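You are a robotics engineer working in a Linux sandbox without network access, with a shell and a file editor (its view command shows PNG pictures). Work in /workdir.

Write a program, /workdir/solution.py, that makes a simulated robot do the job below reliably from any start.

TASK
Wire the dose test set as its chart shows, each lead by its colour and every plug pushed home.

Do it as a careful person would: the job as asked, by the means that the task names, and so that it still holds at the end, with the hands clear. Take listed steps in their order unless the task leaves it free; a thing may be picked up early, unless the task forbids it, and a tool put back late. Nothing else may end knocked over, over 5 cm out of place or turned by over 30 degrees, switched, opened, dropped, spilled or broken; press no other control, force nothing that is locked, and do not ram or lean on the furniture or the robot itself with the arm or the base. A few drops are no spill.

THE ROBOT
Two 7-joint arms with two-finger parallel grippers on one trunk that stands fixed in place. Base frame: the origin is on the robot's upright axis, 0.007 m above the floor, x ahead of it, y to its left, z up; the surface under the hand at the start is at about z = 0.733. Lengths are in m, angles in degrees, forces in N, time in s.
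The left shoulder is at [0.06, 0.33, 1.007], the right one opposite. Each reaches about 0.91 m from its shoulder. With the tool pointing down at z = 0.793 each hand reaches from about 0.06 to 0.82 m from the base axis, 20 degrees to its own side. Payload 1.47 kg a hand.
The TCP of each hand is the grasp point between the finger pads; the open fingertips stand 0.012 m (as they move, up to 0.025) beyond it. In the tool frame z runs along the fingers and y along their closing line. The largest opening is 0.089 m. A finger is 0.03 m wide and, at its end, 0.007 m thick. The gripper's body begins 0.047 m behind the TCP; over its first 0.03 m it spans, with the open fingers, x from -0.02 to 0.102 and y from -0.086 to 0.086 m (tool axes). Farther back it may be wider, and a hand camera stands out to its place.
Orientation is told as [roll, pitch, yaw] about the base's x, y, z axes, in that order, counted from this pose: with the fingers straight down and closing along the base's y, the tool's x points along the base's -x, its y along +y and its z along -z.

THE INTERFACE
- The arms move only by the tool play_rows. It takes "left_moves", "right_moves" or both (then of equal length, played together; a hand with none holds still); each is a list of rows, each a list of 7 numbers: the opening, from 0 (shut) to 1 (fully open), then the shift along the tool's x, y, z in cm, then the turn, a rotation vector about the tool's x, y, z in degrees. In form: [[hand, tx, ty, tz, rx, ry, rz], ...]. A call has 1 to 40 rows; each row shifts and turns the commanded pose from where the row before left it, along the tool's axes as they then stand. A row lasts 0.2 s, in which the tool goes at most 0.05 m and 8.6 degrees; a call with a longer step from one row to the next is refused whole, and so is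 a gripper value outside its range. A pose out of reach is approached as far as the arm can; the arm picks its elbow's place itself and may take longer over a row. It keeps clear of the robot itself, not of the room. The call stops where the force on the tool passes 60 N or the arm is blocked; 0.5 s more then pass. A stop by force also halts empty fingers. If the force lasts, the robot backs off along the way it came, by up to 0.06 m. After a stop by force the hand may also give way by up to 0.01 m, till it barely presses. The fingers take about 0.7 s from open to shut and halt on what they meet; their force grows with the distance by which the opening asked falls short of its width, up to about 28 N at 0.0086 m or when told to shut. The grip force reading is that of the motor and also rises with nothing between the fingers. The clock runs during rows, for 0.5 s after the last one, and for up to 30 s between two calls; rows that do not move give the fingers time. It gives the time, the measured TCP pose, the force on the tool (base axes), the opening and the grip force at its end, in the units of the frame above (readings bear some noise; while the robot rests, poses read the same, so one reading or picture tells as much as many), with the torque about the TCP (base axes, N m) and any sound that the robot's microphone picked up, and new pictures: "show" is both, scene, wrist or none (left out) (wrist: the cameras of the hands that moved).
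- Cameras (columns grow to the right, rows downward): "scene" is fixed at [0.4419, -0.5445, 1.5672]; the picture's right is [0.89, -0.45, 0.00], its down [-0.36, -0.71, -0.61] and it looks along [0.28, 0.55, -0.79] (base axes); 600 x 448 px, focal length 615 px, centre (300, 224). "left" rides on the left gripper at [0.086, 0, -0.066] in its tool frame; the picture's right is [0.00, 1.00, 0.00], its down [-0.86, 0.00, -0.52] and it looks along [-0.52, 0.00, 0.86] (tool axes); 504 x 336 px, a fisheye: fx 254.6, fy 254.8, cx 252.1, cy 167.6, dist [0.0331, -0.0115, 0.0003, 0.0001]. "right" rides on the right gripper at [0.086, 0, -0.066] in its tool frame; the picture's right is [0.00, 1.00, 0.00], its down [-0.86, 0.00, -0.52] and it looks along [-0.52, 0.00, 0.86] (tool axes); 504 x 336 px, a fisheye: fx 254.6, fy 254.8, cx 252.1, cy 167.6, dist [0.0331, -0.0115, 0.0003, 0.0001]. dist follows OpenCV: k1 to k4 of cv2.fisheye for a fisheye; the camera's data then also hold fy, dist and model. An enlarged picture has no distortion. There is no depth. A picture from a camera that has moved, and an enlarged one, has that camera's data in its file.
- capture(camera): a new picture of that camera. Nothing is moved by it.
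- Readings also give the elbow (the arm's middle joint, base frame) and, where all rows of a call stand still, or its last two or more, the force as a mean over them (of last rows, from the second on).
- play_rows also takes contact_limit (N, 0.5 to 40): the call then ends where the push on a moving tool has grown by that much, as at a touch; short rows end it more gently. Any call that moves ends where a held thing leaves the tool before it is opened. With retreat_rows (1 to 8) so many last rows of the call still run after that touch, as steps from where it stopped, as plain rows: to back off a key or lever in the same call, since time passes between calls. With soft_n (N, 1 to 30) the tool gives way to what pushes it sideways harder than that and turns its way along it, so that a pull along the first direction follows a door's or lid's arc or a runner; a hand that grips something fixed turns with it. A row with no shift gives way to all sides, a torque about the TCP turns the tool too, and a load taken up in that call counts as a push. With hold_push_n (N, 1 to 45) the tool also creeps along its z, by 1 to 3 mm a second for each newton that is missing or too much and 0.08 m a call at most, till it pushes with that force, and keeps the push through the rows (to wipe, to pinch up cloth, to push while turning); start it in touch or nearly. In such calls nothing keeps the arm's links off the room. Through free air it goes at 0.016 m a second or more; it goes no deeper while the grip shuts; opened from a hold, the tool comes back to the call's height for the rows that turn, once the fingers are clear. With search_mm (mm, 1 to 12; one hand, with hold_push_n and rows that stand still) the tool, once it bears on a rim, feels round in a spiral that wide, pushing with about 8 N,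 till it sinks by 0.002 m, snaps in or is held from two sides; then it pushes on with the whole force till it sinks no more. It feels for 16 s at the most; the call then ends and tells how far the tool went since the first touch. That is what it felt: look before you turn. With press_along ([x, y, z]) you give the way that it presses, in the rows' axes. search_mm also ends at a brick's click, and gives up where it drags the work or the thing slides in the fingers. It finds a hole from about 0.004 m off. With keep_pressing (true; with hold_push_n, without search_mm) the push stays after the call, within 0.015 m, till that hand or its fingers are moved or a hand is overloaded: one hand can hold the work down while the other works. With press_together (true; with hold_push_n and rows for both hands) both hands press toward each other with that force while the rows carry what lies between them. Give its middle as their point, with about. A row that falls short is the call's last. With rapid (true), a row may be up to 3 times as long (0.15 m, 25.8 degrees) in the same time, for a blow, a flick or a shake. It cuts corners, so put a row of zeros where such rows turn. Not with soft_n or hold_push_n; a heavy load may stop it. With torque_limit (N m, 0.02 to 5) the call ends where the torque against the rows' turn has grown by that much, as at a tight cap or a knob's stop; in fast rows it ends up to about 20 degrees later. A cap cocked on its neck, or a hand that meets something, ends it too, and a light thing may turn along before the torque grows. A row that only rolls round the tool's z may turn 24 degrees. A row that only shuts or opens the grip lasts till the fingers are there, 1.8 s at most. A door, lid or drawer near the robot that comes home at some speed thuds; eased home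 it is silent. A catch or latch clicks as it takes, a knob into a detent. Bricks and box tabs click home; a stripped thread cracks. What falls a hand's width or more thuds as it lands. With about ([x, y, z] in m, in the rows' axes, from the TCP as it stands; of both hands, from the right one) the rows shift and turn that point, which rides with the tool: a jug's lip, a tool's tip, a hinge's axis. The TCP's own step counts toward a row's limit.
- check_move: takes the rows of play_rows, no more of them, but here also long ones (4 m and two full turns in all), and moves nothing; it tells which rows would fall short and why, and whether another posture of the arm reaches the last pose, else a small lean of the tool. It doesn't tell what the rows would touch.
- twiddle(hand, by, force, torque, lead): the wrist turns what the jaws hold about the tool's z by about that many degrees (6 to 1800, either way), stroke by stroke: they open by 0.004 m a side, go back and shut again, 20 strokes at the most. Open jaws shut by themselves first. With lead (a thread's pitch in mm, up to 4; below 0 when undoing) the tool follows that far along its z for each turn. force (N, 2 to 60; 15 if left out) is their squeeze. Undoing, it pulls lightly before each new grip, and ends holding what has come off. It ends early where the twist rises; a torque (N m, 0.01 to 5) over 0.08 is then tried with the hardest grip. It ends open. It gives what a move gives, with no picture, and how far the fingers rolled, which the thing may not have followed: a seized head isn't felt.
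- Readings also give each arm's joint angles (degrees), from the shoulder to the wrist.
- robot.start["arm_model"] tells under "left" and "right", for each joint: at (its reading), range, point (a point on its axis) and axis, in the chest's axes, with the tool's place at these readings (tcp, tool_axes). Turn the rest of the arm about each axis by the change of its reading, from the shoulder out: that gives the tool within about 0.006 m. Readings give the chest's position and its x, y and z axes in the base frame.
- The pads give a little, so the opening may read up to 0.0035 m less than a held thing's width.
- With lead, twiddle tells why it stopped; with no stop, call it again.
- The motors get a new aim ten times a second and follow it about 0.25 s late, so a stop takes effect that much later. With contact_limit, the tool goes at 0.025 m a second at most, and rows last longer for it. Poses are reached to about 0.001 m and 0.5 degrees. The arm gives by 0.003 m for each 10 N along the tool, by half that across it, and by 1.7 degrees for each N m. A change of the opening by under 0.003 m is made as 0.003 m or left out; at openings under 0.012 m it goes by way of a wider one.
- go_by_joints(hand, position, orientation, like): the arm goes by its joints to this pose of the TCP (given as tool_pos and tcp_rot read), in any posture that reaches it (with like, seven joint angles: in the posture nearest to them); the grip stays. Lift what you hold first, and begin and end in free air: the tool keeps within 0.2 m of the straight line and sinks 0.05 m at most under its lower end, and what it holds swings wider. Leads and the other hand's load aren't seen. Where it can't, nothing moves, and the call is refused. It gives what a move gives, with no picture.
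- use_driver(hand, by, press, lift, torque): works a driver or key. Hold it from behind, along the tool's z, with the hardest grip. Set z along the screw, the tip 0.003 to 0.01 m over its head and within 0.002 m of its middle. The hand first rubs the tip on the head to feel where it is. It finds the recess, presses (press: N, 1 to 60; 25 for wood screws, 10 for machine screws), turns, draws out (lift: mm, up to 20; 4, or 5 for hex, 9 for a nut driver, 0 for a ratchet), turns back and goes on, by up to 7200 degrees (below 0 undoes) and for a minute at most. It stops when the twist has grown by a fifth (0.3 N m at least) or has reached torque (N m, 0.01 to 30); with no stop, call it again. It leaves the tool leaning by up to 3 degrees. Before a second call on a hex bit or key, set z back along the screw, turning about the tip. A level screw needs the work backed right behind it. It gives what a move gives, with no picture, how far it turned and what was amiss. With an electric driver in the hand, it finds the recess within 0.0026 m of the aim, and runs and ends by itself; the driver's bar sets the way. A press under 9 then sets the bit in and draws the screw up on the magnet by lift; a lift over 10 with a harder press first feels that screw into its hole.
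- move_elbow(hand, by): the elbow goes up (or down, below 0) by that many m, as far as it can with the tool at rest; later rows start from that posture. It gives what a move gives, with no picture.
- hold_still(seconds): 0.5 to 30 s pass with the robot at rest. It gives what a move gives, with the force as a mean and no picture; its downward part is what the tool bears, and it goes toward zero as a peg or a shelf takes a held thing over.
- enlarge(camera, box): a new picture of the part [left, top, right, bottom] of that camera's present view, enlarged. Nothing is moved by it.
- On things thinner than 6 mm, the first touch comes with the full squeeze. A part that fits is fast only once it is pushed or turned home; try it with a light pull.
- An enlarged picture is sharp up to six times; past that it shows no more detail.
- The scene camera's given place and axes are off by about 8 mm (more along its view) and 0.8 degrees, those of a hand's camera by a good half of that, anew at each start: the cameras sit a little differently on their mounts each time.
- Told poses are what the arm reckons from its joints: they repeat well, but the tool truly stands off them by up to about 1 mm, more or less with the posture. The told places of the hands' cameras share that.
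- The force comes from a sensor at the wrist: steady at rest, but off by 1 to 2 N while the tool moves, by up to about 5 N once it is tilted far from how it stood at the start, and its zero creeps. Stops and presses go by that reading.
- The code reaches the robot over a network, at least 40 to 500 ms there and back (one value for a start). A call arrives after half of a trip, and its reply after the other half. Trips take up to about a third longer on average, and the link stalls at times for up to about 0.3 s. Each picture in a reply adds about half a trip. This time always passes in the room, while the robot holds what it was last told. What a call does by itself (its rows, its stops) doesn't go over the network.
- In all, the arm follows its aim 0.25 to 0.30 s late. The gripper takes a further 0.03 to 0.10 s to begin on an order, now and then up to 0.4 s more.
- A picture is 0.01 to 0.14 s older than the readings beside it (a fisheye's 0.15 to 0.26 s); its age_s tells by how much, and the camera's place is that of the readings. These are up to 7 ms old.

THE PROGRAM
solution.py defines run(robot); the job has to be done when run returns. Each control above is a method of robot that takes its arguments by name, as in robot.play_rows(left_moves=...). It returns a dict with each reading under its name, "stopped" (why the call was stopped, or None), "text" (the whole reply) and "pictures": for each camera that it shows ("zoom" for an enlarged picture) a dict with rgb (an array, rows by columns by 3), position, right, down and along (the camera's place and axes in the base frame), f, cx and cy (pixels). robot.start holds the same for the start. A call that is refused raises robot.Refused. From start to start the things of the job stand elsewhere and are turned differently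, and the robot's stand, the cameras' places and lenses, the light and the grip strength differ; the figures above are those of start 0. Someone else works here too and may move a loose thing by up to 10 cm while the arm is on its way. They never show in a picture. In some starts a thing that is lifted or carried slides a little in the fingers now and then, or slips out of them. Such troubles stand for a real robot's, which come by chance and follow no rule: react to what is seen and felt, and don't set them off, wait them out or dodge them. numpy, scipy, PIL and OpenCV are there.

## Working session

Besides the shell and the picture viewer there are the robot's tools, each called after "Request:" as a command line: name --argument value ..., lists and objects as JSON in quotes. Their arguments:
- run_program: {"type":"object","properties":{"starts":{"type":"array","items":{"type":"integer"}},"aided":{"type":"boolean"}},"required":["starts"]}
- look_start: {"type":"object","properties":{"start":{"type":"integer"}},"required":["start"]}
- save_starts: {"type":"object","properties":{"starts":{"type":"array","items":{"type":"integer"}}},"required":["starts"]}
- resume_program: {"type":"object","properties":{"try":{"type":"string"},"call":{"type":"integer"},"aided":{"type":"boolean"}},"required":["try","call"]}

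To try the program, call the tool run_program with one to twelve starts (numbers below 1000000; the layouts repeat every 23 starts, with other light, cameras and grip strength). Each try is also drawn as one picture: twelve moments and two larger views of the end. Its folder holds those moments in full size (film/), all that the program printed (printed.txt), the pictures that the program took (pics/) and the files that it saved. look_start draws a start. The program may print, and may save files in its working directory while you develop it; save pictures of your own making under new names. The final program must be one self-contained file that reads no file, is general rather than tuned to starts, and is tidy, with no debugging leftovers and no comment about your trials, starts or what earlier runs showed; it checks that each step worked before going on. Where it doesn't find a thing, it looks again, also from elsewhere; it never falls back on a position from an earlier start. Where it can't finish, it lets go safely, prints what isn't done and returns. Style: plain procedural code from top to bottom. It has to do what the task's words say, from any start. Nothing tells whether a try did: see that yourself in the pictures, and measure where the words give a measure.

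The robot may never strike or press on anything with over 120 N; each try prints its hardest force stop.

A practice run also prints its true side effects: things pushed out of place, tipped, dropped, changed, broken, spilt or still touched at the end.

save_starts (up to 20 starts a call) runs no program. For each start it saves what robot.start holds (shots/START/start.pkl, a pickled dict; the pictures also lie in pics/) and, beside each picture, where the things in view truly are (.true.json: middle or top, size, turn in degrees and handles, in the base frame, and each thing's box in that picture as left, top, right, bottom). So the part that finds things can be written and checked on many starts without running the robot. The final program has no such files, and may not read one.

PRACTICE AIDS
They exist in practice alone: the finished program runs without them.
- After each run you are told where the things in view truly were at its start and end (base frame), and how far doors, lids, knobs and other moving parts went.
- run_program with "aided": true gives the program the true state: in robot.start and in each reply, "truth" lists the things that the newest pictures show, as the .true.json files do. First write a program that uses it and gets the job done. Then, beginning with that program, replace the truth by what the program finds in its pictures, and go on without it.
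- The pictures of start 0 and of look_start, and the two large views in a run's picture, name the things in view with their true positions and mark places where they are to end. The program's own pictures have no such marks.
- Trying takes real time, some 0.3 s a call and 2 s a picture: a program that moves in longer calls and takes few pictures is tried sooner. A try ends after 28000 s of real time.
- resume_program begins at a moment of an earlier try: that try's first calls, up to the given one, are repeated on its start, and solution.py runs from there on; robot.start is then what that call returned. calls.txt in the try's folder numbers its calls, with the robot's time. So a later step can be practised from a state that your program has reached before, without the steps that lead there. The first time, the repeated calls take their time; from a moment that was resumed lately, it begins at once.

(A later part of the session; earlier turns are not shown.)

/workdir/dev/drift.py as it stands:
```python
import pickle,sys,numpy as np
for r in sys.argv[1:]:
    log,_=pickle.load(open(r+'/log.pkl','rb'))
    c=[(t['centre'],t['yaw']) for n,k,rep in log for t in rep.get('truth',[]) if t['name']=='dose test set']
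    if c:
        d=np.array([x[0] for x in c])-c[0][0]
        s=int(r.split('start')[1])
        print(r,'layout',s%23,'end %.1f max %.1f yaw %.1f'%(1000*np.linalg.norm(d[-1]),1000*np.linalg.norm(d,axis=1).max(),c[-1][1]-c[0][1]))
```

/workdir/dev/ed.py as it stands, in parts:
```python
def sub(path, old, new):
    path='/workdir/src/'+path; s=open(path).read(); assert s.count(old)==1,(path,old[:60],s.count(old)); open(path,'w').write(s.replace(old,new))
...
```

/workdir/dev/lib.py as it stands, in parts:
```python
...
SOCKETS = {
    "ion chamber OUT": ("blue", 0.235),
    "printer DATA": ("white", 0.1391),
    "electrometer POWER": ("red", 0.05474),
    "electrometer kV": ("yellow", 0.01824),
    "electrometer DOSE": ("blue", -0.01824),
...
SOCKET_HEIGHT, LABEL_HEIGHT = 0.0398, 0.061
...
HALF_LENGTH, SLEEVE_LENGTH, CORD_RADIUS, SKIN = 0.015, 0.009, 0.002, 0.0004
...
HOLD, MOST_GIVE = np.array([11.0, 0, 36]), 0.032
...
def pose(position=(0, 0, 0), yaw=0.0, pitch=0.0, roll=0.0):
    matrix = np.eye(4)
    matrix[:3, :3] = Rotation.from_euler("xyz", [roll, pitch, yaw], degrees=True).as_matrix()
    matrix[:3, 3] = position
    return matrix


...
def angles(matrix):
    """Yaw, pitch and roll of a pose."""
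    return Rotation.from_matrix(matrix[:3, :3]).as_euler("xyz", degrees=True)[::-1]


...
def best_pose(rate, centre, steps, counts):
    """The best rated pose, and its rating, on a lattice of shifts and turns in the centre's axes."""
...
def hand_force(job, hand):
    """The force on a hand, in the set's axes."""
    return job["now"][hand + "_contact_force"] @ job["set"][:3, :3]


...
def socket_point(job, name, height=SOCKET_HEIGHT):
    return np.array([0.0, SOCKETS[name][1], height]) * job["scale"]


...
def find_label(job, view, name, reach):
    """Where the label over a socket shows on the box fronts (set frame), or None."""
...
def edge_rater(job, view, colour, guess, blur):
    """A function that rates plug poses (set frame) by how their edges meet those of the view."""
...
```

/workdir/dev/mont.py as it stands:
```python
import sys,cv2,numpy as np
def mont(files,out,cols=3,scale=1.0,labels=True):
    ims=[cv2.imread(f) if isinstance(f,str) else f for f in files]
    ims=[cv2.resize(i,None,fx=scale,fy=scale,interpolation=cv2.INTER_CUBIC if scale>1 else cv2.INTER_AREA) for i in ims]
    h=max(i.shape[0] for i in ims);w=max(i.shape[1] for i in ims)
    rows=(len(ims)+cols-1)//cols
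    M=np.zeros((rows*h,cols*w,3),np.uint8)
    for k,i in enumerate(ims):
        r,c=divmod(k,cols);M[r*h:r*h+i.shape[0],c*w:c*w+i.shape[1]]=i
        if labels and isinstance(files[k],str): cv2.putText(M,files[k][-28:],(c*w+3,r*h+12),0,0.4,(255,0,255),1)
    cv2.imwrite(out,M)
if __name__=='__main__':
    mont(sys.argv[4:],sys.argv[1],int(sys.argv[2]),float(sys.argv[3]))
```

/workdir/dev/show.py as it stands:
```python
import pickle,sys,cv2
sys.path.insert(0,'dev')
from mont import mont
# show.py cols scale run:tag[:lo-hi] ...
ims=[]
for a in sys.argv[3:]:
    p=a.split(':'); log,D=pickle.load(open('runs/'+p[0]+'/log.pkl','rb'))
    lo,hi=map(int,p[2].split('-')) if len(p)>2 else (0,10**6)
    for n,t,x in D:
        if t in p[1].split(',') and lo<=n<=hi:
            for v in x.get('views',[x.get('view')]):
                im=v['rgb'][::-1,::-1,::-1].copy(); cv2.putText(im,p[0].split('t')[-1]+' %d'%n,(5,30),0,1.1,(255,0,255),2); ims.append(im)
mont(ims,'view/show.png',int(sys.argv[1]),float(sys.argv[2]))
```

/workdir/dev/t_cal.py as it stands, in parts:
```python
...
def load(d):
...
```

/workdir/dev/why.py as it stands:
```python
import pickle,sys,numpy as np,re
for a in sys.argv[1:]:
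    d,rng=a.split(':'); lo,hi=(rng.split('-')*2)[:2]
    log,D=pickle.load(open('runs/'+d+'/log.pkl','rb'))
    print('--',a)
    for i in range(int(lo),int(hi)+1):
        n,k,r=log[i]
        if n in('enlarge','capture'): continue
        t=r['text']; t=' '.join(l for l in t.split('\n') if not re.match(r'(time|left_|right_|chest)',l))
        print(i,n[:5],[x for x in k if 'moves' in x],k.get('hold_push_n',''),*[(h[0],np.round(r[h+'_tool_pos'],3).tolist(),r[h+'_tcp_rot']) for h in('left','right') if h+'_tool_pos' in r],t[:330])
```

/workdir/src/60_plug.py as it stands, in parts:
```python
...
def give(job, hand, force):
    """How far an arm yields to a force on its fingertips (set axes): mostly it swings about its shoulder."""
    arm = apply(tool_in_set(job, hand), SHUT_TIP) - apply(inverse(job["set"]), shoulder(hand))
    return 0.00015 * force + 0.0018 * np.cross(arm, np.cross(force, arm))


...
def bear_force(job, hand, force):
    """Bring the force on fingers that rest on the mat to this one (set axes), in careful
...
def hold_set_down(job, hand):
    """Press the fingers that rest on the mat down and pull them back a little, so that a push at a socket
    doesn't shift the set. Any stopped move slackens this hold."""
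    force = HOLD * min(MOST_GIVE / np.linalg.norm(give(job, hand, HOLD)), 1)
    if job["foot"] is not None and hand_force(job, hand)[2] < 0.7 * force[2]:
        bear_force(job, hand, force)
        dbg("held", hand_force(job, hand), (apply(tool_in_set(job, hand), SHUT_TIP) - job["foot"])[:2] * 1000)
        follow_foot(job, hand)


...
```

```bash
cd /workdir && for r in runs/019* runs/024* runs/018*; do echo -n "$r L$(( ${r##*start} % 23 )) "; grep " held " $r/debug.txt | grep -E "\] \[.*\]$" | python3 -c "
import sys,re,numpy as np
F=[];D=[]
for l in sys.stdin:
    b=re.findall(r'\[(.*?)\]',l); F.append(np.array(b[1].split(),float)); D.append(np.linalg.norm(np.array(b[2].split(),float)))
if F: print('Fx %.1f Fz %.1f slip %.1f'%(np.mean(F,0)[0],np.mean(F,0)[2],np.mean(D)),end=' ')
"; grep " push .*snap" $r/debug.txt | awk '{printf "%s ",$3}'; echo; done
```

```text
runs/019_start46 L0 Fx 10.0 Fz 33.2 slip 0.2 23 18 28 18 23 23 23 23 
runs/019_start47 L1 Fx 9.8 Fz 33.5 slip 1.4 18 18 13 23 18 18 18 13 
runs/019_start49 L3 Fx 9.7 Fz 33.1 slip 0.2 28 18 23 23 28 23 18 28 
runs/019_start51 L5 Fx 8.3 Fz 32.2 slip 0.2 8 8 13 18 8 13 23 8 
runs/019_start52 L6 Fx 9.2 Fz 32.6 slip 0.3 13 23 23 23 18 18 13 
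runs/019_start61 L15 Fx 9.4 Fz 29.3 slip 0.4 13 13 13 18 13 28 18 13 
runs/019_start62 L16 Fx 10.0 Fz 30.7 slip 0.3 18 13 13 8 13 8 13 8 
runs/019_start63 L17 Fx 10.7 Fz 34.9 slip 0.2 18 13 18 13 13 23 18 8 
runs/019_start64 L18 Fx 8.8 Fz 33.2 slip 0.2 28 23 23 23 23 18 23 33 
runs/019_start66 L20 Fx 11.1 Fz 33.3 slip 0.2 44 23 18 23 33 23 18 23 
runs/019_start67 L21 Fx 8.6 Fz 31.5 slip 0.3 28 23 18 23 23 18 18 23 
runs/019_start68 L22 Fx 9.8 Fz 30.8 slip 0.4 18 13 18 23 8 18 18 18 
runs/024_start115 L0 Fx 9.4 Fz 33.7 slip 3.4 18 13 13 13 18 13 13 18 
runs/024_start117 L2 Fx 11.4 Fz 34.9 slip 0.3 18 23 18 23 23 23 23 18 
runs/024_start118 L3 Fx 11.6 Fz 32.5 slip 0.2 28 23 28 23 23 23 28 23 
runs/024_start119 L4 Fx 11.0 Fz 30.4 slip 0.2 23 18 18 18 18 23 18 18 
runs/024_start121 L6 Fx 10.2 Fz 32.1 slip 0.3 13 18 13 13 18 13 18 13 
runs/024_start130 L15 Fx 11.2 Fz 31.7 slip 0.8 23 13 13 18 13 13 18 13 
runs/024_start132 L17 Fx 11.7 Fz 34.6 slip 0.8 18 13 18 13 13 13 18 13 
runs/024_start133 L18 Fx 11.1 Fz 33.1 slip 1.1 23 18 18 18 13 18 23 1 
runs/024_start134 L19 Fx 11.7 Fz 32.6 slip 0.4 18 13 18 13 13 13 13 13 
runs/024_start137 L22 Fx 11.6 Fz 33.2 slip 0.2 28 23 28 23 18 23 23 23 
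runs/018_start10 L10 Fx 9.7 Fz 34.4 slip 0.3 23 38 18 23 23 18 23 18 
runs/018_start11 L11 Fx 7.6 Fz 29.6 slip 0.2 23 23 18 18 33 23 18 23 
runs/018_start13 L13 Fx 10.0 Fz 33.0 slip 0.3 23 18 18 8 18 13 13 23 
runs/018_start31 L8 Fx 10.2 Fz 34.3 slip 0.2 18 18 13 18 28 18 18 18 
runs/018_start32 L9 Fx 9.4 Fz 34.3 slip 0.2 13 8 13 13 13 8 38 8 
runs/018_start35 L12 Fx 9.4 Fz 34.1 slip 0.2 28 23 23 23 23 18 33 23 
runs/018_start37 L14 Fx 8.4 Fz 32.4 slip 0.4 23 33 28 28 23 18 33 28 
runs/018_start7 L7 Fx 10.4 Fz 33.6 slip 0.3 38 23 18 23 23 23 28 23 
```

```bash
cd /workdir && cat > /tmp/e.py <<'E'
import sys; sys.path.insert(0,'dev')
from ed import *
sub('60_plug.py','''    doesn't shift the set. Any stopped move slackens this hold."""
    force = HOLD * min(MOST_GIVE / np.linalg.norm(give(job, hand, HOLD)), 1)
    if job["foot"] is not None and hand_force(job, hand)[2] < 0.7 * force[2]:
        bear_force(job, hand, force)
''','''    doesn't shift the set. Any stopped move slackens this hold, so it is renewed before each push."""
    wanted, borne = HOLD * min(MOST_GIVE / np.linalg.norm(give(job, hand, HOLD)), 1), hand_force(job, hand)
    if job["foot"] is not None and borne[2] < wanted[2] - 4:
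        bear_force(job, hand, np.maximum(wanted, borne * [1, 0, 0]))
''')
E
python3 /tmp/e.py; sh dev/mk.sh
```

```text
(no output)
```

Request:
run_program --starts '[130,10,115,11,139,143,146,147,150,158]' --aided true

```text
start 130: the program ran to its end; ended at 1062 s after 556 calls; force stops 0; side effects: none; picture: runs/028_start130/film.png
truly, at the start (base frame, m): blue test lead middle [0.55, -0.09, 0.754]; blue plug middle [0.544, 0.109, 0.759], turned -39.0 degrees; blue plug middle [0.556, -0.307, 0.759], turned -162.0 degrees; red test lead middle [0.474, -0.121, 0.754]; red plug middle [0.457, 0.092, 0.759], turned 1.0 degrees; red plug middle [0.526, -0.325, 0.759], turned -162.0 degrees; white test lead middle [0.446, -0.11, 0.754]; white plug middle [0.437, 0.096, 0.758], turned 2.0 degrees; white plug middle [0.465, -0.307, 0.758], turned 171.0 degrees; yellow test lead middle [0.421, -0.112, 0.757]; yellow plug middle [0.385, 0.066, 0.759], turned 52.0 degrees; yellow plug middle [0.397, -0.309, 0.759], turned -144.0 degrees; dose test set middle [0.526, -0.118, 0.792], turned -88.0 degrees
truly, at the end (base frame, m): blue test lead middle [0.494, -0.023, 0.77]; blue plug middle [0.587, 0.127, 0.793], turned -88.0 degrees; blue plug middle [0.596, -0.134, 0.793], turned -88.0 degrees; red test lead middle [0.505, -0.213, 0.771]; red plug middle [0.583, -0.06, 0.793], turned -88.0 degrees; red plug middle [0.594, -0.358, 0.793], turned -89.0 degrees; white test lead middle [0.481, -0.09, 0.771]; white plug middle [0.58, 0.027, 0.793], turned -88.0 degrees; white plug middle [0.586, -0.172, 0.793], turned -89.0 degrees; yellow test lead middle [0.487, -0.2, 0.776]; yellow plug middle [0.587, -0.097, 0.793], turned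 -88.0 degrees; yellow plug middle [0.592, -0.259, 0.793], turned -88.0 degrees; dose test set middle [0.526, -0.118, 0.792], turned -88.0 degrees
All eight plugs are home.

start 10: the program ran to its end; ended at 1115 s after 627 calls; force stops 0; side effects: none; picture: runs/028_start10/film.png
truly, at the start (base frame, m): blue test lead middle [0.566, 0.1, 0.746]; blue plug middle [0.531, 0.309, 0.75], turned 8.0 degrees; blue plug middle [0.626, -0.094, 0.75], turned -159.0 degrees; red test lead middle [0.53, 0.095, 0.746]; red plug middle [0.506, 0.278, 0.75], turned 32.0 degrees; red plug middle [0.55, -0.085, 0.75], turned -148.0 degrees; white test lead middle [0.483, 0.07, 0.746]; white plug middle [0.459, 0.266, 0.749], turned 14.0 degrees; white plug middle [0.523, -0.113, 0.749], turned -161.0 degrees; yellow test lead middle [0.462, 0.078, 0.746]; yellow plug middle [0.425, 0.265, 0.75], turned 21.0 degrees; yellow plug middle [0.471, -0.114, 0.75], turned 173.0 degrees; dose test set middle [0.55, 0.094, 0.782], turned -82.0 degrees
truly, at the end (base frame, m): blue test lead middle [0.527, 0.167, 0.764]; blue plug middle [0.59, 0.331, 0.783], turned -81.0 degrees; blue plug middle [0.627, 0.088, 0.783], turned -81.0 degrees; red test lead middle [0.556, 0.001, 0.765]; red plug middle [0.607, 0.157, 0.782], turned -82.0 degrees; red plug middle [0.649, -0.122, 0.782], turned -82.0 degrees; white test lead middle [0.513, 0.109, 0.761]; white plug middle [0.594, 0.237, 0.782], turned -81.0 degrees; white plug middle [0.622, 0.051, 0.782], turned -81.0 degrees; yellow test lead middle [0.523, 0.019, 0.767]; yellow plug middle [0.614, 0.122, 0.783], turned -81.0 degrees; yellow plug middle [0.637, -0.03, 0.783], turned -82.0 degrees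; dose test set middle [0.56, 0.095, 0.782], turned -81.0 degrees
All eight plugs are home.

start 115: the program ran to its end; ended at 1021 s after 541 calls; force stops 0; side effects: none; picture: runs/028_start115/film.png
truly, at the start (base frame, m): blue test lead middle [0.613, 0.007, 0.744]; blue plug middle [0.589, 0.224, 0.748], turned -23.0 degrees; blue plug middle [0.644, -0.218, 0.748], turned -174.0 degrees; red test lead middle [0.574, 0.006, 0.744]; red plug middle [0.553, 0.224, 0.748], turned 6.0 degrees; red plug middle [0.596, -0.213, 0.748], turned -174.0 degrees; white test lead middle [0.523, 0.01, 0.744]; white plug middle [0.505, 0.221, 0.747], turned -6.0 degrees; white plug middle [0.561, -0.194, 0.747], turned -172.0 degrees; yellow test lead middle [0.484, -0.004, 0.745]; yellow plug middle [0.443, 0.198, 0.748], turned -8.0 degrees; yellow plug middle [0.518, -0.213, 0.748], turned -151.0 degrees
truly, at the end (base frame, m): blue test lead middle [0.572, 0.104, 0.759]; blue plug middle [0.654, 0.259, 0.783], turned -84.0 degrees; blue plug middle [0.68, -0.003, 0.783], turned -84.0 degrees; red test lead middle [0.597, -0.079, 0.759]; red plug middle [0.663, 0.071, 0.783], turned -83.0 degrees; red plug middle [0.692, -0.228, 0.783], turned -85.0 degrees; white test lead middle [0.563, 0.038, 0.759]; white plug middle [0.654, 0.158, 0.783], turned -84.0 degrees; white plug middle [0.673, -0.042, 0.783], turned -83.0 degrees; yellow test lead middle [0.572, -0.073, 0.763]; yellow plug middle [0.669, 0.034, 0.783], turned -85.0 degrees; yellow plug middle [0.685, -0.129, 0.783], turned -85.0 degrees; dose test set middle [0.609, 0.009, 0.782], turned -84.0 degrees
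All eight plugs are home.

start 11: the program ran to its end; ended at 1376 s after 728 calls; force stops 0; side effects: none; picture: runs/028_start11/film.png
truly, at the start (base frame, m): blue test lead middle [0.657, 0.178, 0.746]; blue plug middle [0.631, 0.377, 0.749], turned 8.0 degrees; blue plug middle [0.671, -0.024, 0.749], turned -167.0 degrees; red test lead middle [0.651, 0.177, 0.747]; red plug middle [0.605, 0.35, 0.749], turned 31.0 degrees; red plug middle [0.617, -0.016, 0.749], turned 162.0 degrees; white test lead middle [0.566, 0.147, 0.745]; white plug middle [0.541, 0.328, 0.748], turned -1.0 degrees; white plug middle [0.585, -0.028, 0.748], turned -124.0 degrees; yellow test lead middle [0.526, 0.153, 0.745]; yellow plug middle [0.502, 0.357, 0.749], turned 5.0 degrees; yellow plug middle [0.541, -0.054, 0.749], turned -174.0 degrees; dose test set middle [0.64, 0.163, 0.781], turned -85.0 degrees
truly, at the end (base frame, m): blue test lead middle [0.631, 0.246, 0.758]; blue plug middle [0.685, 0.399, 0.781], turned 98.0 degrees; blue plug middle [0.717, 0.156, 0.782], turned -83.0 degrees; red test lead middle [0.666, 0.093, 0.778]; red plug middle [0.698, 0.225, 0.781], turned -82.0 degrees; red plug middle [0.735, -0.053, 0.781], turned -82.0 degrees; white test lead middle [0.629, 0.162, 0.763]; white plug middle [0.687, 0.306, 0.781], turned -82.0 degrees; white plug middle [0.712, 0.119, 0.782], turned -79.0 degrees; yellow test lead middle [0.619, 0.074, 0.764]; yellow plug middle [0.705, 0.19, 0.781], turned -83.0 degrees; yellow plug middle [0.725, 0.039, 0.782], turned -82.0 degrees; dose test set middle [0.65, 0.165, 0.781], turned -82.0 degrees
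All eight plugs are home.

start 139: the program ran to its end; ended at 1266 s after 620 calls; force stops 0; side effects: none; picture: runs/028_start139/film.png
truly, at the start (base frame, m): blue test lead middle [0.593, -0.079, 0.75]; blue plug middle [0.635, 0.119, 0.754], turned -58.0 degrees; blue plug middle [0.612, -0.301, 0.754], turned -177.0 degrees; red test lead middle [0.545, -0.072, 0.75]; red plug middle [0.54, 0.146, 0.754], turned 10.0 degrees; red plug middle [0.563, -0.283, 0.754], turned -156.0 degrees; white test lead middle [0.519, -0.068, 0.752]; white plug middle [0.478, 0.116, 0.753], turned 50.0 degrees; white plug middle [0.51, -0.262, 0.753], turned -131.0 degrees; yellow test lead middle [0.466, -0.081, 0.75]; yellow plug middle [0.445, 0.138, 0.754], turned 3.0 degrees; yellow plug middle [0.472, -0.301, 0.754], turned -177.0 degrees; dose test set middle [0.586, -0.074, 0.788], turned -87.0 degrees
truly, at the end (base frame, m): blue test lead middle [0.572, 0.01, 0.772]; blue plug middle [0.645, 0.171, 0.789], turned -87.0 degrees; blue plug middle [0.659, -0.09, 0.789], turned -87.0 degrees; red test lead middle [0.584, -0.15, 0.769]; red plug middle [0.645, -0.016, 0.788], turned -85.0 degrees; red plug middle [0.661, -0.313, 0.788], turned -89.0 degrees; white test lead middle [0.541, -0.04, 0.764]; white plug middle [0.64, 0.072, 0.788], turned -87.0 degrees; white plug middle [0.65, -0.129, 0.788], turned -85.0 degrees; yellow test lead middle [0.55, -0.159, 0.771]; yellow plug middle [0.649, -0.053, 0.789], turned -87.0 degrees; yellow plug middle [0.658, -0.215, 0.789], turned -86.0 degrees; dose test set middle [0.589, -0.075, 0.788], turned -87.0 degrees
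All eight plugs are home.

start 143: the program ran to its end; ended at 1174 s after 636 calls; force stops 0; side effects: none; picture: runs/028_start143/film.png
truly, at the start (base frame, m): blue test lead middle [0.642, 0.07, 0.75]; blue plug middle [0.698, 0.247, 0.754], turned -61.0 degrees; blue plug middle [0.652, -0.127, 0.754], turned -176.0 degrees; red test lead middle [0.581, 0.083, 0.753]; red plug middle [0.606, 0.27, 0.754], turned 2.0 degrees; red plug middle [0.618, -0.072, 0.754], turned -155.0 degrees; white test lead middle [0.569, 0.059, 0.75]; white plug middle [0.543, 0.245, 0.753], turned 9.0 degrees; white plug middle [0.575, -0.138, 0.753], turned -178.0 degrees; yellow test lead middle [0.557, 0.061, 0.751]; yellow plug middle [0.512, 0.232, 0.754], turned 32.0 degrees; yellow plug middle [0.558, -0.129, 0.754], turned 176.0 degrees
truly, at the end (base frame, m): blue test lead middle [0.61, 0.153, 0.765]; blue plug middle [0.702, 0.296, 0.786], turned -88.0 degrees; blue plug middle [0.71, 0.052, 0.786], turned -88.0 degrees; red test lead middle [0.624, -0.019, 0.767]; red plug middle [0.698, 0.122, 0.785], turned -89.0 degrees; red plug middle [0.707, -0.157, 0.786], turned -90.0 degrees; white test lead middle [0.602, 0.081, 0.766]; white plug middle [0.696, 0.203, 0.786], turned -88.0 degrees; white plug middle [0.701, 0.016, 0.786], turned -87.0 degrees; yellow test lead middle [0.63, 0.051, 0.778]; yellow plug middle [0.701, 0.087, 0.787], turned -88.0 degrees; yellow plug middle [0.706, -0.065, 0.786], turned 93.0 degrees; dose test set middle [0.645, 0.068, 0.785], turned -88.0 degrees
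All eight plugs are home.

start 146: the program ran to its end; ended at 1047 s after 582 calls; force stops 0; side effects: none; picture: runs/028_start146/film.png
truly, at the start (base frame, m): blue test lead middle [0.56, 0.059, 0.743]; blue plug middle [0.54, 0.277, 0.748], turned -14.0 degrees; blue plug middle [0.613, -0.133, 0.748], turned -108.0 degrees; red test lead middle [0.535, 0.054, 0.743]; red plug middle [0.495, 0.26, 0.748], turned 3.0 degrees; red plug middle [0.524, -0.159, 0.748], turned 176.0 degrees; white test lead middle [0.482, 0.055, 0.743]; white plug middle [0.445, 0.263, 0.747], turned 2.0 degrees; white plug middle [0.477, -0.16, 0.747], turned 180.0 degrees; yellow test lead middle [0.463, 0.064, 0.745]; yellow plug middle [0.419, 0.279, 0.748], turned 9.0 degrees; yellow plug middle [0.436, -0.13, 0.748], turned 124.0 degrees; dose test set middle [0.553, 0.06, 0.781], turned -88.0 degrees
truly, at the end (base frame, m): blue test lead middle [0.517, 0.159, 0.758]; blue plug middle [0.614, 0.304, 0.782], turned -88.0 degrees; blue plug middle [0.622, 0.043, 0.782], turned -88.0 degrees; red test lead middle [0.534, -0.026, 0.76]; red plug middle [0.609, 0.117, 0.782], turned -87.0 degrees; red plug middle [0.618, -0.181, 0.782], turned -43.0 degrees; white test lead middle [0.505, 0.091, 0.759]; white plug middle [0.607, 0.205, 0.782], turned -88.0 degrees; white plug middle [0.612, 0.005, 0.782], turned -88.0 degrees; yellow test lead middle [0.513, 0.023, 0.767]; yellow plug middle [0.613, 0.08, 0.782], turned -89.0 degrees; yellow plug middle [0.618, -0.082, 0.782], turned -88.0 degrees; dose test set middle [0.552, 0.059, 0.781], turned -88.0 degrees
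All eight plugs are home.

start 147: the program ran to its end; ended at 1149 s after 644 calls; force stops 0; side effects: none; picture: runs/028_start147/film.png
truly, at the start (base frame, m): blue test lead middle [0.557, 0.041, 0.754]; blue plug middle [0.568, 0.264, 0.758], turned -7.0 degrees; blue plug middle [0.586, -0.174, 0.758], turned -179.0 degrees; red test lead middle [0.531, 0.05, 0.754]; red plug middle [0.52, 0.263, 0.758], turned 5.0 degrees; red plug middle [0.545, -0.16, 0.758], turned 177.0 degrees; white test lead middle [0.476, 0.045, 0.755]; white plug middle [0.406, 0.243, 0.757], turned 20.0 degrees; white plug middle [0.494, -0.168, 0.757], turned -179.0 degrees; yellow test lead middle [0.43, 0.06, 0.754]; yellow plug middle [0.428, 0.261, 0.758], turned 6.0 degrees; yellow plug middle [0.427, -0.143, 0.758], turned -175.0 degrees; dose test set middle [0.564, 0.05, 0.791], turned -87.0 degrees
truly, at the end (base frame, m): blue test lead middle [0.549, 0.131, 0.776]; blue plug middle [0.625, 0.291, 0.792], turned -88.0 degrees; blue plug middle [0.636, 0.033, 0.792], turned -88.0 degrees; red test lead middle [0.557, -0.026, 0.77]; red plug middle [0.623, 0.106, 0.792], turned -86.0 degrees; red plug middle [0.634, -0.187, 0.792], turned -89.0 degrees; white test lead middle [0.52, 0.075, 0.772]; white plug middle [0.619, 0.193, 0.792], turned -88.0 degrees; white plug middle [0.627, -0.004, 0.792], turned -87.0 degrees; yellow test lead middle [0.518, -0.008, 0.769]; yellow plug middle [0.626, 0.07, 0.792], turned -88.0 degrees; yellow plug middle [0.633, -0.09, 0.792], turned -88.0 degrees; dose test set middle [0.567, 0.049, 0.791], turned -88.0 degrees
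All eight plugs are home.

start 150: the program ran to its end; ended at 1013 s after 579 calls; force stops 0; side effects: none; picture: runs/028_start150/film.png
truly, at the start (base frame, m): blue test lead middle [0.556, 0.071, 0.75]; blue plug middle [0.548, 0.284, 0.754], turned -4.0 degrees; blue plug middle [0.619, -0.116, 0.754], turned -140.0 degrees; red test lead middle [0.515, 0.073, 0.75]; red plug middle [0.519, 0.279, 0.754], turned 1.0 degrees; red plug middle [0.563, -0.114, 0.754], turned -165.0 degrees; white test lead middle [0.466, 0.052, 0.751]; white plug middle [0.481, 0.251, 0.753], turned 28.0 degrees; white plug middle [0.496, -0.125, 0.753], turned -124.0 degrees; yellow test lead middle [0.453, 0.049, 0.75]; yellow plug middle [0.419, 0.231, 0.754], turned 44.0 degrees; yellow plug middle [0.453, -0.155, 0.754], turned -177.0 degrees; dose test set middle [0.565, 0.068, 0.787], turned -87.0 degrees
truly, at the end (base frame, m): blue test lead middle [0.53, 0.161, 0.764]; blue plug middle [0.62, 0.309, 0.788], turned -87.0 degrees; blue plug middle [0.634, 0.053, 0.788], turned -87.0 degrees; red test lead middle [0.549, -0.012, 0.77]; red plug middle [0.62, 0.126, 0.788], turned -85.0 degrees; red plug middle [0.637, -0.166, 0.788], turned -89.0 degrees; white test lead middle [0.517, 0.097, 0.764]; white plug middle [0.615, 0.211, 0.787], turned -86.0 degrees; white plug middle [0.626, 0.016, 0.787], turned -86.0 degrees; yellow test lead middle [0.525, -0.02, 0.767]; yellow plug middle [0.625, 0.09, 0.788], turned -87.0 degrees; yellow plug middle [0.634, -0.07, 0.788], turned -86.0 degrees; dose test set middle [0.565, 0.068, 0.787], turned -87.0 degrees
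All eight plugs are home.

start 158: the program ran to its end; ended at 1043 s after 571 calls; force stops 0; side effects: none; picture: runs/028_start158/film.png
truly, at the start (base frame, m): blue test lead middle [0.603, 0.001, 0.757]; blue plug middle [0.643, 0.198, 0.762], turned -42.0 degrees; blue plug middle [0.642, -0.19, 0.762], turned 177.0 degrees; red test lead middle [0.571, 0.008, 0.757]; red plug middle [0.571, 0.206, 0.762], turned -12.0 degrees; red plug middle [0.582, -0.178, 0.762], turned 162.0 degrees; white test lead middle [0.515, -0.023, 0.757]; white plug middle [0.507, 0.176, 0.761], turned 18.0 degrees; white plug middle [0.55, -0.208, 0.761], turned -164.0 degrees; yellow test lead middle [0.463, 0.002, 0.758]; yellow plug middle [0.478, 0.203, 0.762], turned -3.0 degrees; yellow plug middle [0.492, -0.168, 0.762], turned 154.0 degrees
truly, at the end (base frame, m): blue test lead middle [0.597, 0.077, 0.778]; blue plug middle [0.672, 0.233, 0.796], turned -88.0 degrees; blue plug middle [0.682, -0.025, 0.796], turned -88.0 degrees; red test lead middle [0.601, -0.081, 0.774]; red plug middle [0.669, 0.048, 0.796], turned -86.0 degrees; red plug middle [0.68, -0.245, 0.796], turned -90.0 degrees; white test lead middle [0.568, 0.016, 0.773]; white plug middle [0.665, 0.135, 0.796], turned -88.0 degrees; white plug middle [0.673, -0.062, 0.795], turned -89.0 degrees; yellow test lead middle [0.566, -0.086, 0.774]; yellow plug middle [0.672, 0.012, 0.796], turned -88.0 degrees; yellow plug middle [0.679, -0.149, 0.796], turned -87.0 degrees; dose test set middle [0.613, -0.009, 0.795], turned -88.0 degrees
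All eight plugs are home.
```

```bash
cd /workdir && cp -r src dev/src_028; python3 dev/summ.py runs/028_start* | sed 's/ F\[[^|]*//g' | cut -c1-330; python3 dev/drift.py runs/028* | cut -c6-
```

```text
== 028_start10  cal(24 16 8 0.14) felt[-1. -1.]
[58] DOSE 0.86 [-23.3 -187.4] -78.5 inf None None |DRAW blue 1.78 right 2 -16 2 0 1 0 0.73 [-31.8 -0.5] |dn -0.09 0.8 F |SHIFT [-52.8 -38.8] 6.7 |DRAWSTOP stopped in row 4 (right hand): the force on the tool changed => False False POWER*23
[136] DOSE 0.86 [-78. -223.6] -97.5 1.64 right 8 0 4 4 0.61 0.31 0.77 |dn -0.76 0.0 F |cl 12.7 0.2 |br [-204.8 40.7] -20.0 1.58|ih 1.11 [-0.7 -0.1 -0.2] -0.08 [1.9 0.2] |a:-32.2(0.2,-0.2)|8:-12.5 |13:-9.8 |18:-9.3 |23:-8.7 |r:-7.8 |28:-1.2|33:2.7*|34:3.1 |1:2.6(4.3,-0.) => True True |TRACK 12 [7.7 1.6 1.] 0.63
[204] PRINT 0.88 [-128.7 -202.3] -75.5 0.8 right 8 0 4 0 0.99 0 0.7 |dn 0.63 2.7 F |cl 16.8 0.5 |br [-204.8 5.1] -20.0 1.70|ih 1.01 [0.8 0.3 -0.] 0.33 [1.7 0.3] |a:-11.8(0.1,-0.4)|8:-5.2 |13:-3.2 |18:0.2* |19:0.3 |1:0.3(0.7,0.1) => True True |TRACK 12 [4.5 -1. 0.4] 0.52
[268] kV 0.86 [-170.1 189.4] 103.0 0.81 left 8 0 4 0 0.99 0 0.51 |dn 0.93 3.8 F |cl 12.7 0.8 |br [-185.3 -50.5] 20.0 1.30|ih 1.25 [-0.2 0. -0.] -0.06 [1.6 -0.1] |a:-16.4(0.3,0.3)|8:-6.4 |13:-5.4 |18:-4.3 |23:-0.* |24:0.5 |1:0.1(-0.5,0.6) => True True |MENDED left [63.5, -44.1, -34.0] bat*23
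[393] back [-18.9 2.1 0.] |br [-200.9 0.] 0.0 0.27|SLID_BACK [8.5 -1.4 19.1] [-17.2 1.] prn*18 ion*23
[558] sens 0.86 [-181.5 -198.3] -85.5 0.80 right 8 0 4 0 0.99 0 0.62 |dn 0.53 3.4 F |cl 13.2 0.3 |br [-169.7 -77.1] -20.0 1.80|ih 1.21 [-0.3 -0.1 -0.1] -0.51 [1.2 0.2] |a:-16.5(-0.1,0.3)|8:-4.9 |13:-4.1 |18:-1.8 |23:2.4* |24:5.9 |1:5.9(-0.7,0.7) |HOOKED [-177.9 -35.1 146.] [4.9 -0.9 -2.2] => True True real 3035 cpu 95 gaps 0.6 0
== 028_start11  cal(24 16 8 0.17) felt[-0.8 -0.1] DOSE*23
[119] POWER 0.86 [-86.7 192.9] 117.0 0.92 left 8 0 4 0 0.99 0 0.76 |dn 0.39 2.7 F |cl 12.9 0.2 |br [-207.5 -7.] 20.0 1.84|ih 1.17 [-1.9 0. -0.3] -0.1 [1.7 0.2] |a:-12.1(0.2,0.)|8:-5.6 |13:-5.3 |18:-4.3 |23:-2.5 |r:-1.6 |28:0.2* |29:0.2 |1:0.1(-2.,-0.8) => True True |GAP DOSE True 3.98 [2.7 10.1] 0.81
[180] finish DOSE |dn -0.12 -0.2 F |br [-203.6 40.5] -20.0 1.27|8:3.1 |13:3.2 |18:3.3 |23:3.5 |r:3.6 |28:4.4 |33:4.8 |r:4.6 |38:6.|44:7.9|1:7.3(7.3,-2.6) |HOOKED [-54.6 -12.2 187.] [0. 0. -0.7] => False True |TRACK 11 [3.4 8.7 2.3] 1.11 kV*18
[307] ion 0.86 [-28.3 213.5] 117.0 inf None None |DRAW blue 1.84 left 2 -12 4 0 1 0 0.74 [32.8 0.3] |dn 0.09 0.1 F |SHIFT [-47.4 -4.] 5.9 => False False
[328] PRINT 0.88 [-140.5 -187.4] -41.5 2.25 right 8 0 4 0 0.99 0 0.83 |dn 0.99 3.0 F |cl 16.8 3.0 => False False PRINT*28 ion*28
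[478] back [-20.7 -6. 0.] |br [-199.7 0.] 0.0 -0.26|SLID_BACK [11.9 3.4 22.9] [-14.6 -5.8] |TRACK 12 [2.4 4.3 1.] 1.03 prn*18
[569] bat 0.86 [-95.7 -176.2] -140.0 2.86 right 2 0 4 4 0.89 0 0.94 |dn -0.66 0.4 F |cl 12.9 0.8 => False False bat*23 sens*23 real 3659 cpu 120 gaps 0.4 1.0 0.0 0.2 0.4 0.2 0.2 1.2
== 028_start115  cal(23 16 8 0.12) felt[-0.6 -0.6] DOSE*18 POWER*13 PRINT*13 kV*8 ion*18 bat*13 prn*18 sens*18 real 2633 cpu 79 gaps 0.6 0.4 0.6 0.0 0.6 0.4 0.2 0.6
== 028_start130  cal(23 16 8 0.15) felt[-0.4 -0.3] DOSE*18 PRINT*18 kV*13 sens*13
[301] bat 0.86 [-82.5 -204.3] -74.5 0.76 right 8 0 4 0 0.99 0 0.59 |dn 0.9 3.2 F |cl 13.6 0.2 |br [-208.6 -180.7] -20.0 1.19|ih 1.14 [-0. 0.2 0.7] -0.12 [-1. 2.6] |a:-12.9(-0.5,0.3)|8:-4.4 |13:-0.3* |14:-0.1 |1:-0.2(0.4,0.5) => True True |MENDED right [63.4, -43.9, -33.9] POWER*13 ion*18 prn*13 real 2725 cpu 73 gaps 0.6 0.4 0.4 
== 028_start139  cal(23 16 8 0.11) felt[-1.2 -1.6] DOSE*28 POWER*r PRINT*18 ion*33 bat*23
[366] kV 0.86 [-200. 218.3] 90.0 1.93 left 14 -7 2 0 0.65 0.21 0.58 |dn 6.75 1.3  => False False
[386] kV 0.86 [-200.5 218.3] 91.5 1.84 left 14 -7 2 0 0.65 0.12 0.58 |dn 6.15 0.6  => False False prn*18
[468] kV 0.85 [-200. 218.3] 91.5 0.86 left 8 0 4 0 0.99 0 0.6 |DRAW yellow 0.56 left 8 0 4 0 0.99 0 0.53 [0.5 0.] |dn 1.13 4.1 F |SHIFT [40.8 0.8] 13.6 => False False kV*23 sens*23 real 3043 cpu 90 gaps 0.6 0.2 0.2 0.6 1.0 0.4 0.6 0.6
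== 028_start143  cal(24 16 8 0.15) felt[-1.3 -1.4] DOSE*18 POWER*18 kV*18
[238] ion 0.86 [-15.9 171.6] 28.5 inf None None |DRAW blue 0.63 left 8 0 4 0 1 0 0.79 [-32.5 0.] |dn 1.27 3.7 F |SHIFT [-59.3 9.8] 6.7 => False False
[259] ion 0.85 [-75.9 184.2] 33.0 0.70 left 8 0 4 0 0.99 0 0.73 |dn 1.27 2.9 F |cl 13.2 3.0 |br [-198.7 166.9] 20.0 263.86 |br [-198.7 97.4] 20.0 311.89 |ih 1.08 [-0. -0.1 0.4] 0.23 [2.8 -0.6] |a:-31.7(0.2,0.8) |8:-9.9 |13:-8.9 |18:-0.1* |19:0.1 |1:0.2(-0.1,0.3) => True True bat*18 prn*13
[435] PRINT 0.85 [-142. -204.3] -88.5 inf None None |DRAW white 1.82 right 8 0 4 0 0.82 0.10 0.76 [-48.9 -0.4] |dn 1.27 1.7 F |SHIFT [-41.3 46.1] 3.1 => False False
[459] PRINT 0.84 [-172. -154.] -65.5 inf None None |DRAW white 1.02 right 2 0 4 4 0.99 0 0.73 [-32.2 0.] |dn 0.51 1.9 F => False False
[481] PRINT 0.83 [-172.5 -155.3] -70.0 inf None None |DRAW white 2.39 right 8 0 4 0 0.82 3.19e-05 0.72 [-81.5 -10.4] |dn 0.77 1.9 F |SHIFT [12.4 51.1] 2.9 => False False PRINT*18 sens*13 real 3127 cpu 116 gaps 0.0 1.2 0.4 1.0 0.8 -0.2 0.2 1.6
== 028_start146  cal(23 16 8 0.15) felt[-0.4 -0.4] DOSE*13 POWER*13 PRINT*13 ion*13 bat*13
[359] kV 0.86 [-199.2 221.] 98.5 1.90 left 2 -7 4 4 0.50 0.12 0.40 |dn 4.08 1.4  => False False kV*13
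[448] prn 0.82 [-172.5 209.3] 90.0 0.77 left 8 0 4 0 0.99 0 0.50 |dn 0.44 2.1 F |cl 18.1 0.3 |br [-209.2 79.9] 20.0 1.41|ih 1.04 [0.2 0.3 -0.1] 0.11 [2. -0.2] |a:-12.5(0.2,-0.1)|8:-3.5 |13:-1.6 |18:1.3* |19:1.4 |1:1.4(0.2,-0.4) => True True |MENDED left [47.2, -38.1, -24.7] sens*13 real 2696 cpu 76 gaps -0.2 -0.0 0.0 0.4 0.2 0.6
== 028_start147  cal(23 16 8 0.2) felt[-0.7 -1.] DOSE*28 POWER*23 PRINT*23
[245] ion 0.87 [-61.9 224.3] 74.5 0.78 left 8 0 4 0 0.99 0 0.66 |dn 0.79 1.6 F |cl 13.6 -0.2 |br [-177.1 176.1] 20.0 1.32|ih 1.11 [0. -0.1 -0.4] -2.08 [0.6 -0.] |a:-33.6(0.,0.4)|8:-14.8 |13:-10.9 |18:-10. |23:-8.8 |r:-8.7 |28:-3.6 |33:0.8* |34:0.8 |1:0.8(-1.4,-0.2) => True True |MENDED left [47.1, -38.1, -24.5] bat*23
[379] kV 0.86 [-199.5 217.3] 98.5 1.63 left 2 4 4 4 0.67 0.17 0.50 |dn 6.64 -0.4  => False False sens*23
[466] kV 0.86 [-197. 203.3] 85.5 1.47 left 8 7 4 0 0.87 0.28 0.54 |dn 7.51 1.2  => False False
[487] kV 0.87 [-197. 203.3] 85.5 1.53 left 2 4 4 4 0.67 0.10 0.51 |DRAW yellow 0.85 left 8 0 4 0 1 0.00 0.47 [-31.5 0.] |dn 1.19 3.0 F |SHIFT [40.2 0.3] 7.6 => False False kV*23 prn*23 real 2890 cpu 95 gaps 0.2 1.2 0.2 0.2 0.2 1.4 0.2 0.2
== 028_start150  cal(23 16 8 0.21) felt[-1.2 -1.7] DOSE*r POWER*23 PRINT*23 kV*13 bat*23 prn*28 ion*18 sens*23 real 2613 cpu 78 gaps 0.4 -0.4 0.0 0.0 -0.2 0.0 0.4 0.6
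== 028_start158  cal(23 16 8 0.09) felt[-0.7 -1.] DOSE*28 POWER*23 PRINT*18 kV*23 ion*33 bat*23 prn*18 sens*23 real 2692 cpu 74 gaps 0.0 0.4 0.0 0.4 0.4 0.6 0.0 0.8
028_start10 layout 10 end 10.0 max 20.0 yaw 1.0
028_start11 layout 11 end 10.2 max 23.8 yaw 3.0
028_start115 layout 0 end 0.0 max 0.0 yaw 0.0
028_start130 layout 15 end 0.0 max 0.0 yaw 0.0
028_start139 layout 1 end 3.2 max 3.2 yaw 0.0
028_start143 layout 5 end 0.0 max 0.0 yaw 0.0
028_start146 layout 8 end 1.4 max 1.4 yaw 0.0
028_start147 layout 9 end 3.2 max 3.2 yaw -1.0
028_start150 layout 12 end 0.0 max 1.0 yaw 0.0
028_start158 layout 20 end 0.0 max 0.0 yaw 0.0
```

```bash
cd /workdir && grep -n "brace" runs/028_start143/debug.txt | sed -n 6,8p; python3 dev/why.py 028_start143:268-283 | cut -c1-520; python3 dev/show.py 3 0.5 028_start11:gap:112-119 028_start11:gap:175-180 028_start11:gap:225-240
```

```text
158:[277] brace [-198.7  166.9] 20.0 263.863
160:[282] brace [-198.7   97.4] 20.0 311.894
185:[332] brace [-202.6 -168.8] -20.0 1.819
-- 028_start143:268-283
268 play_ ['left_moves']  ('l', [0.609, 0.247, 0.842], [0.0, -7.9, 34.8]) ('r', [0.36, -0.4, 1.06], [0.2, 0.2, -30.1]) left joints allow a turn about the tool's z of: [50.0, -350.0]
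269 play_ ['left_moves']  ('l', [0.606, 0.294, 0.881], [0.0, -8.0, 1.8]) ('r', [0.36, -0.4, 1.06], [0.2, 0.2, -30.1]) left joints allow a turn about the tool's z of: [10.0, -360.0]
270 play_ ['right_moves']  ('l', [0.606, 0.294, 0.881], [0.0, -8.0, 1.8]) ('r', [0.535, 0.119, 1.062], [0.5, -0.5, 1.8]) right joints allow a turn about the tool's z of: [0.0, 0.0]
271 hold_ []  ('l', [0.606, 0.294, 0.881], [0.0, -8.0, 1.8]) ('r', [0.534, 0.119, 1.061], [0.4, -0.5, 1.8]) 
273 play_ ['left_moves']  ('l', [0.639, 0.295, 0.881], [0.0, -8.0, 1.8]) ('r', [0.534, 0.119, 1.061], [0.5, -0.5, 1.8]) left joints allow a turn about the tool's z of: [10.0, -360.0]
274 play_ ['left_moves']  ('l', [0.641, 0.295, 0.796], [0.0, -8.0, 1.8]) ('r', [0.534, 0.119, 1.061], [0.5, -0.5, 1.8]) left joints allow a turn about the tool's z of: [40.0, -360.0]
275 hold_ []  ('l', [0.641, 0.295, 0.796], [0.0, -8.0, 1.8]) ('r', [0.534, 0.119, 1.061], [0.5, -0.5, 1.8]) 
277 play_ ['right_moves']  ('l', [0.641, 0.295, 0.796], [0.0, -8.0, 1.8]) ('r', [0.531, 0.13, 1.036], [3.2, -0.9, -4.9]) right hand out of reach, approached as far as the arm can: row 2 (row 2: joint 4 at its end (1 is at the shoulder); short by 0.029 m and 8.0 degrees) right joints allow a turn about the tool's z of: [300.0, -40.0]
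278 play_ ['right_moves']  ('l', [0.641, 0.295, 0.796], [0.0, -8.0, 1.8]) ('r', [0.531, 0.13, 1.036], [3.2, -0.9, -4.9]) right joints allow a turn about the tool's z of: [300.0, -40.0]
279 play_ ['right_moves']  ('l', [0.641, 0.295, 0.796], [0.0, -8.0, 1.8]) ('r', [0.531, 0.13, 1.048], [3.2, -0.9, -4.9]) right joints allow a turn about the tool's z of: [300.0, -40.0]
280 play_ ['right_moves']  ('l', [0.641, 0.295, 0.796], [0.0, -8.0, 1.8]) ('r', [0.532, 0.1, 1.098], [3.2, -0.9, -4.9]) right joints allow a turn about the tool's z of: [300.0, -40.0]
281 play_ ['right_moves']  ('l', [0.641, 0.295, 0.796], [0.0, -8.0, 1.8]) ('r', [0.532, 0.1, 1.098], [3.2, -0.9, -4.9]) right joints allow a turn about the tool's z of: [300.0, -40.0]
282 play_ ['right_moves']  ('l', [0.641, 0.295, 0.796], [0.0, -8.0, 1.8]) ('r', [0.531, 0.101, 1.084], [4.3, -0.8, -7.4]) right hand out of reach, approached as far as the arm can: row 1 (row 1: joint 4 at its end (1 is at the shoulder); short by 0.025 m and 5.0 degrees) right joints allow a turn about the tool's z of: [300.0, -40.0]
283 play_ ['right_moves']  ('l', [0.641, 0.295, 0.796], [0.0, -8.0, 1.8]) ('r', [0.531, 0.101, 1.084], [4.3, -0.8, -7.4]) right joints allow a turn about the tool's z of: [300.0, -40.0]
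```

View /workdir/view/show.png

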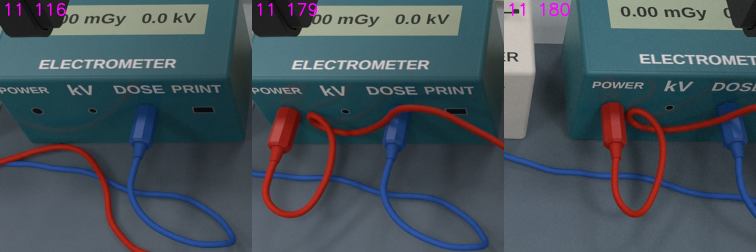

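```bash
cd /workdir && cat > dev/t_gap2.py <<'E'
import sys,pickle,glob,re,numpy as np
sys.path.insert(0,'dev'); import lib; from lib import *
def gap(job,view,name,pen):
    colour, socket = SOCKETS[name][0], socket_point(job, name)
    label = find_label(job, view, name, 0.007)
    if label is not None: socket = socket + label - socket_point(job, name, LABEL_HEIGHT)
    face, body = pose(socket - [0.008, 0, 0]), pose([-HALF_LENGTH * job["scale"], 0, 0])
    for blur, steps, counts in ((0.0007, [0.001, 0.0007, 0, 0, 2, 2], [10, 2, 0, 0, 4, 4]),(0.0003, [0.0002, 0.0002, 0, 0, 0.7, 0.7], [6, 3, 0, 0, 3, 3])):
        rate = edge_rater(job, view, colour, face @ body, blur)
        face, rating = best_pose(lambda f: rate(f @ body)-pen*np.abs(f[:,2,0]), face, steps, counts)
    return '%.1f p%.0f %.2f'%((socket[0]-face[0,3])*1000,angles(face)[1],rating)
for r in sorted(glob.glob('runs/01[3-9]*')+glob.glob('runs/02*')):
    try: T=open(r+'/debug.txt').read()
    except Exception: continue
    odd={int(m[0]) for m in re.findall(r'\[(\d+)\] gap .*?(?:True|False) (\S+) \[.*\] (\S+)',T) if float(m[1])>1.9 and float(m[2])>0.6}
    if not odd: continue
    log,D=pickle.load(open(r+'/log.pkl','rb')); k=0
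    for n,t,x in D:
        if t=='gap' and n in odd and k<3 and 'snaps' in x['job']:
            k+=1; print(r[5:],n,x['name'][-9:],x['name'] in x['job']['snaps'],' | '.join(gap(x['job'],x['view'],x['name'],p) for p in(0,0.3,0.6)))
E
python3 dev/t_gap2.py
```

```text
016_start0 81 nter DATA False 4.6 p2 1.19 | 4.0 p0 1.19 | 4.0 p0 1.19
017_start0 14 nter DATA False 4.6 p2 1.19 | 4.4 p1 1.20 | 4.2 p0 1.20
019_start49 446 nter DATA False 4.2 p7 1.19 | 4.0 p5 1.19 | 3.6 p4 1.15
019_start52 264 ometer kV False 3.6 p1 1.17 | 3.0 p0 1.17 | 3.0 p0 1.17
019_start52 305 ometer kV False 3.2 p2 1.10 | 2.8 p1 1.09 | 2.8 p1 1.09
019_start52 348 ometer kV False 3.6 p2 1.13 | 2.8 p0 1.13 | 2.8 p0 1.13
019_start63 396 ensor OUT False 6.8 p-6 0.73 | 7.2 p-4 0.72 | 8.0 p0 0.76
019_start63 435 ensor OUT True 2.0 p6 0.67 | -0.4 p-1 0.67 | -0.4 p0 0.67
019_start64 222 ter PRINT False 5.8 p2 1.17 | 5.8 p2 1.16 | 5.8 p1 1.15
022_start52 12 ometer kV False 4.0 p2 1.14 | 3.2 p-0 1.13 | 3.2 p0 1.14
022_start52 105 ometer kV True 2.4 p-0 0.91 | 2.4 p-0 0.91 | 2.4 p-0 0.91
028_start11 179 eter DOSE True 4.0 p10 0.81 | 1.6 p5 0.77 | -0.8 p-0 0.78
```

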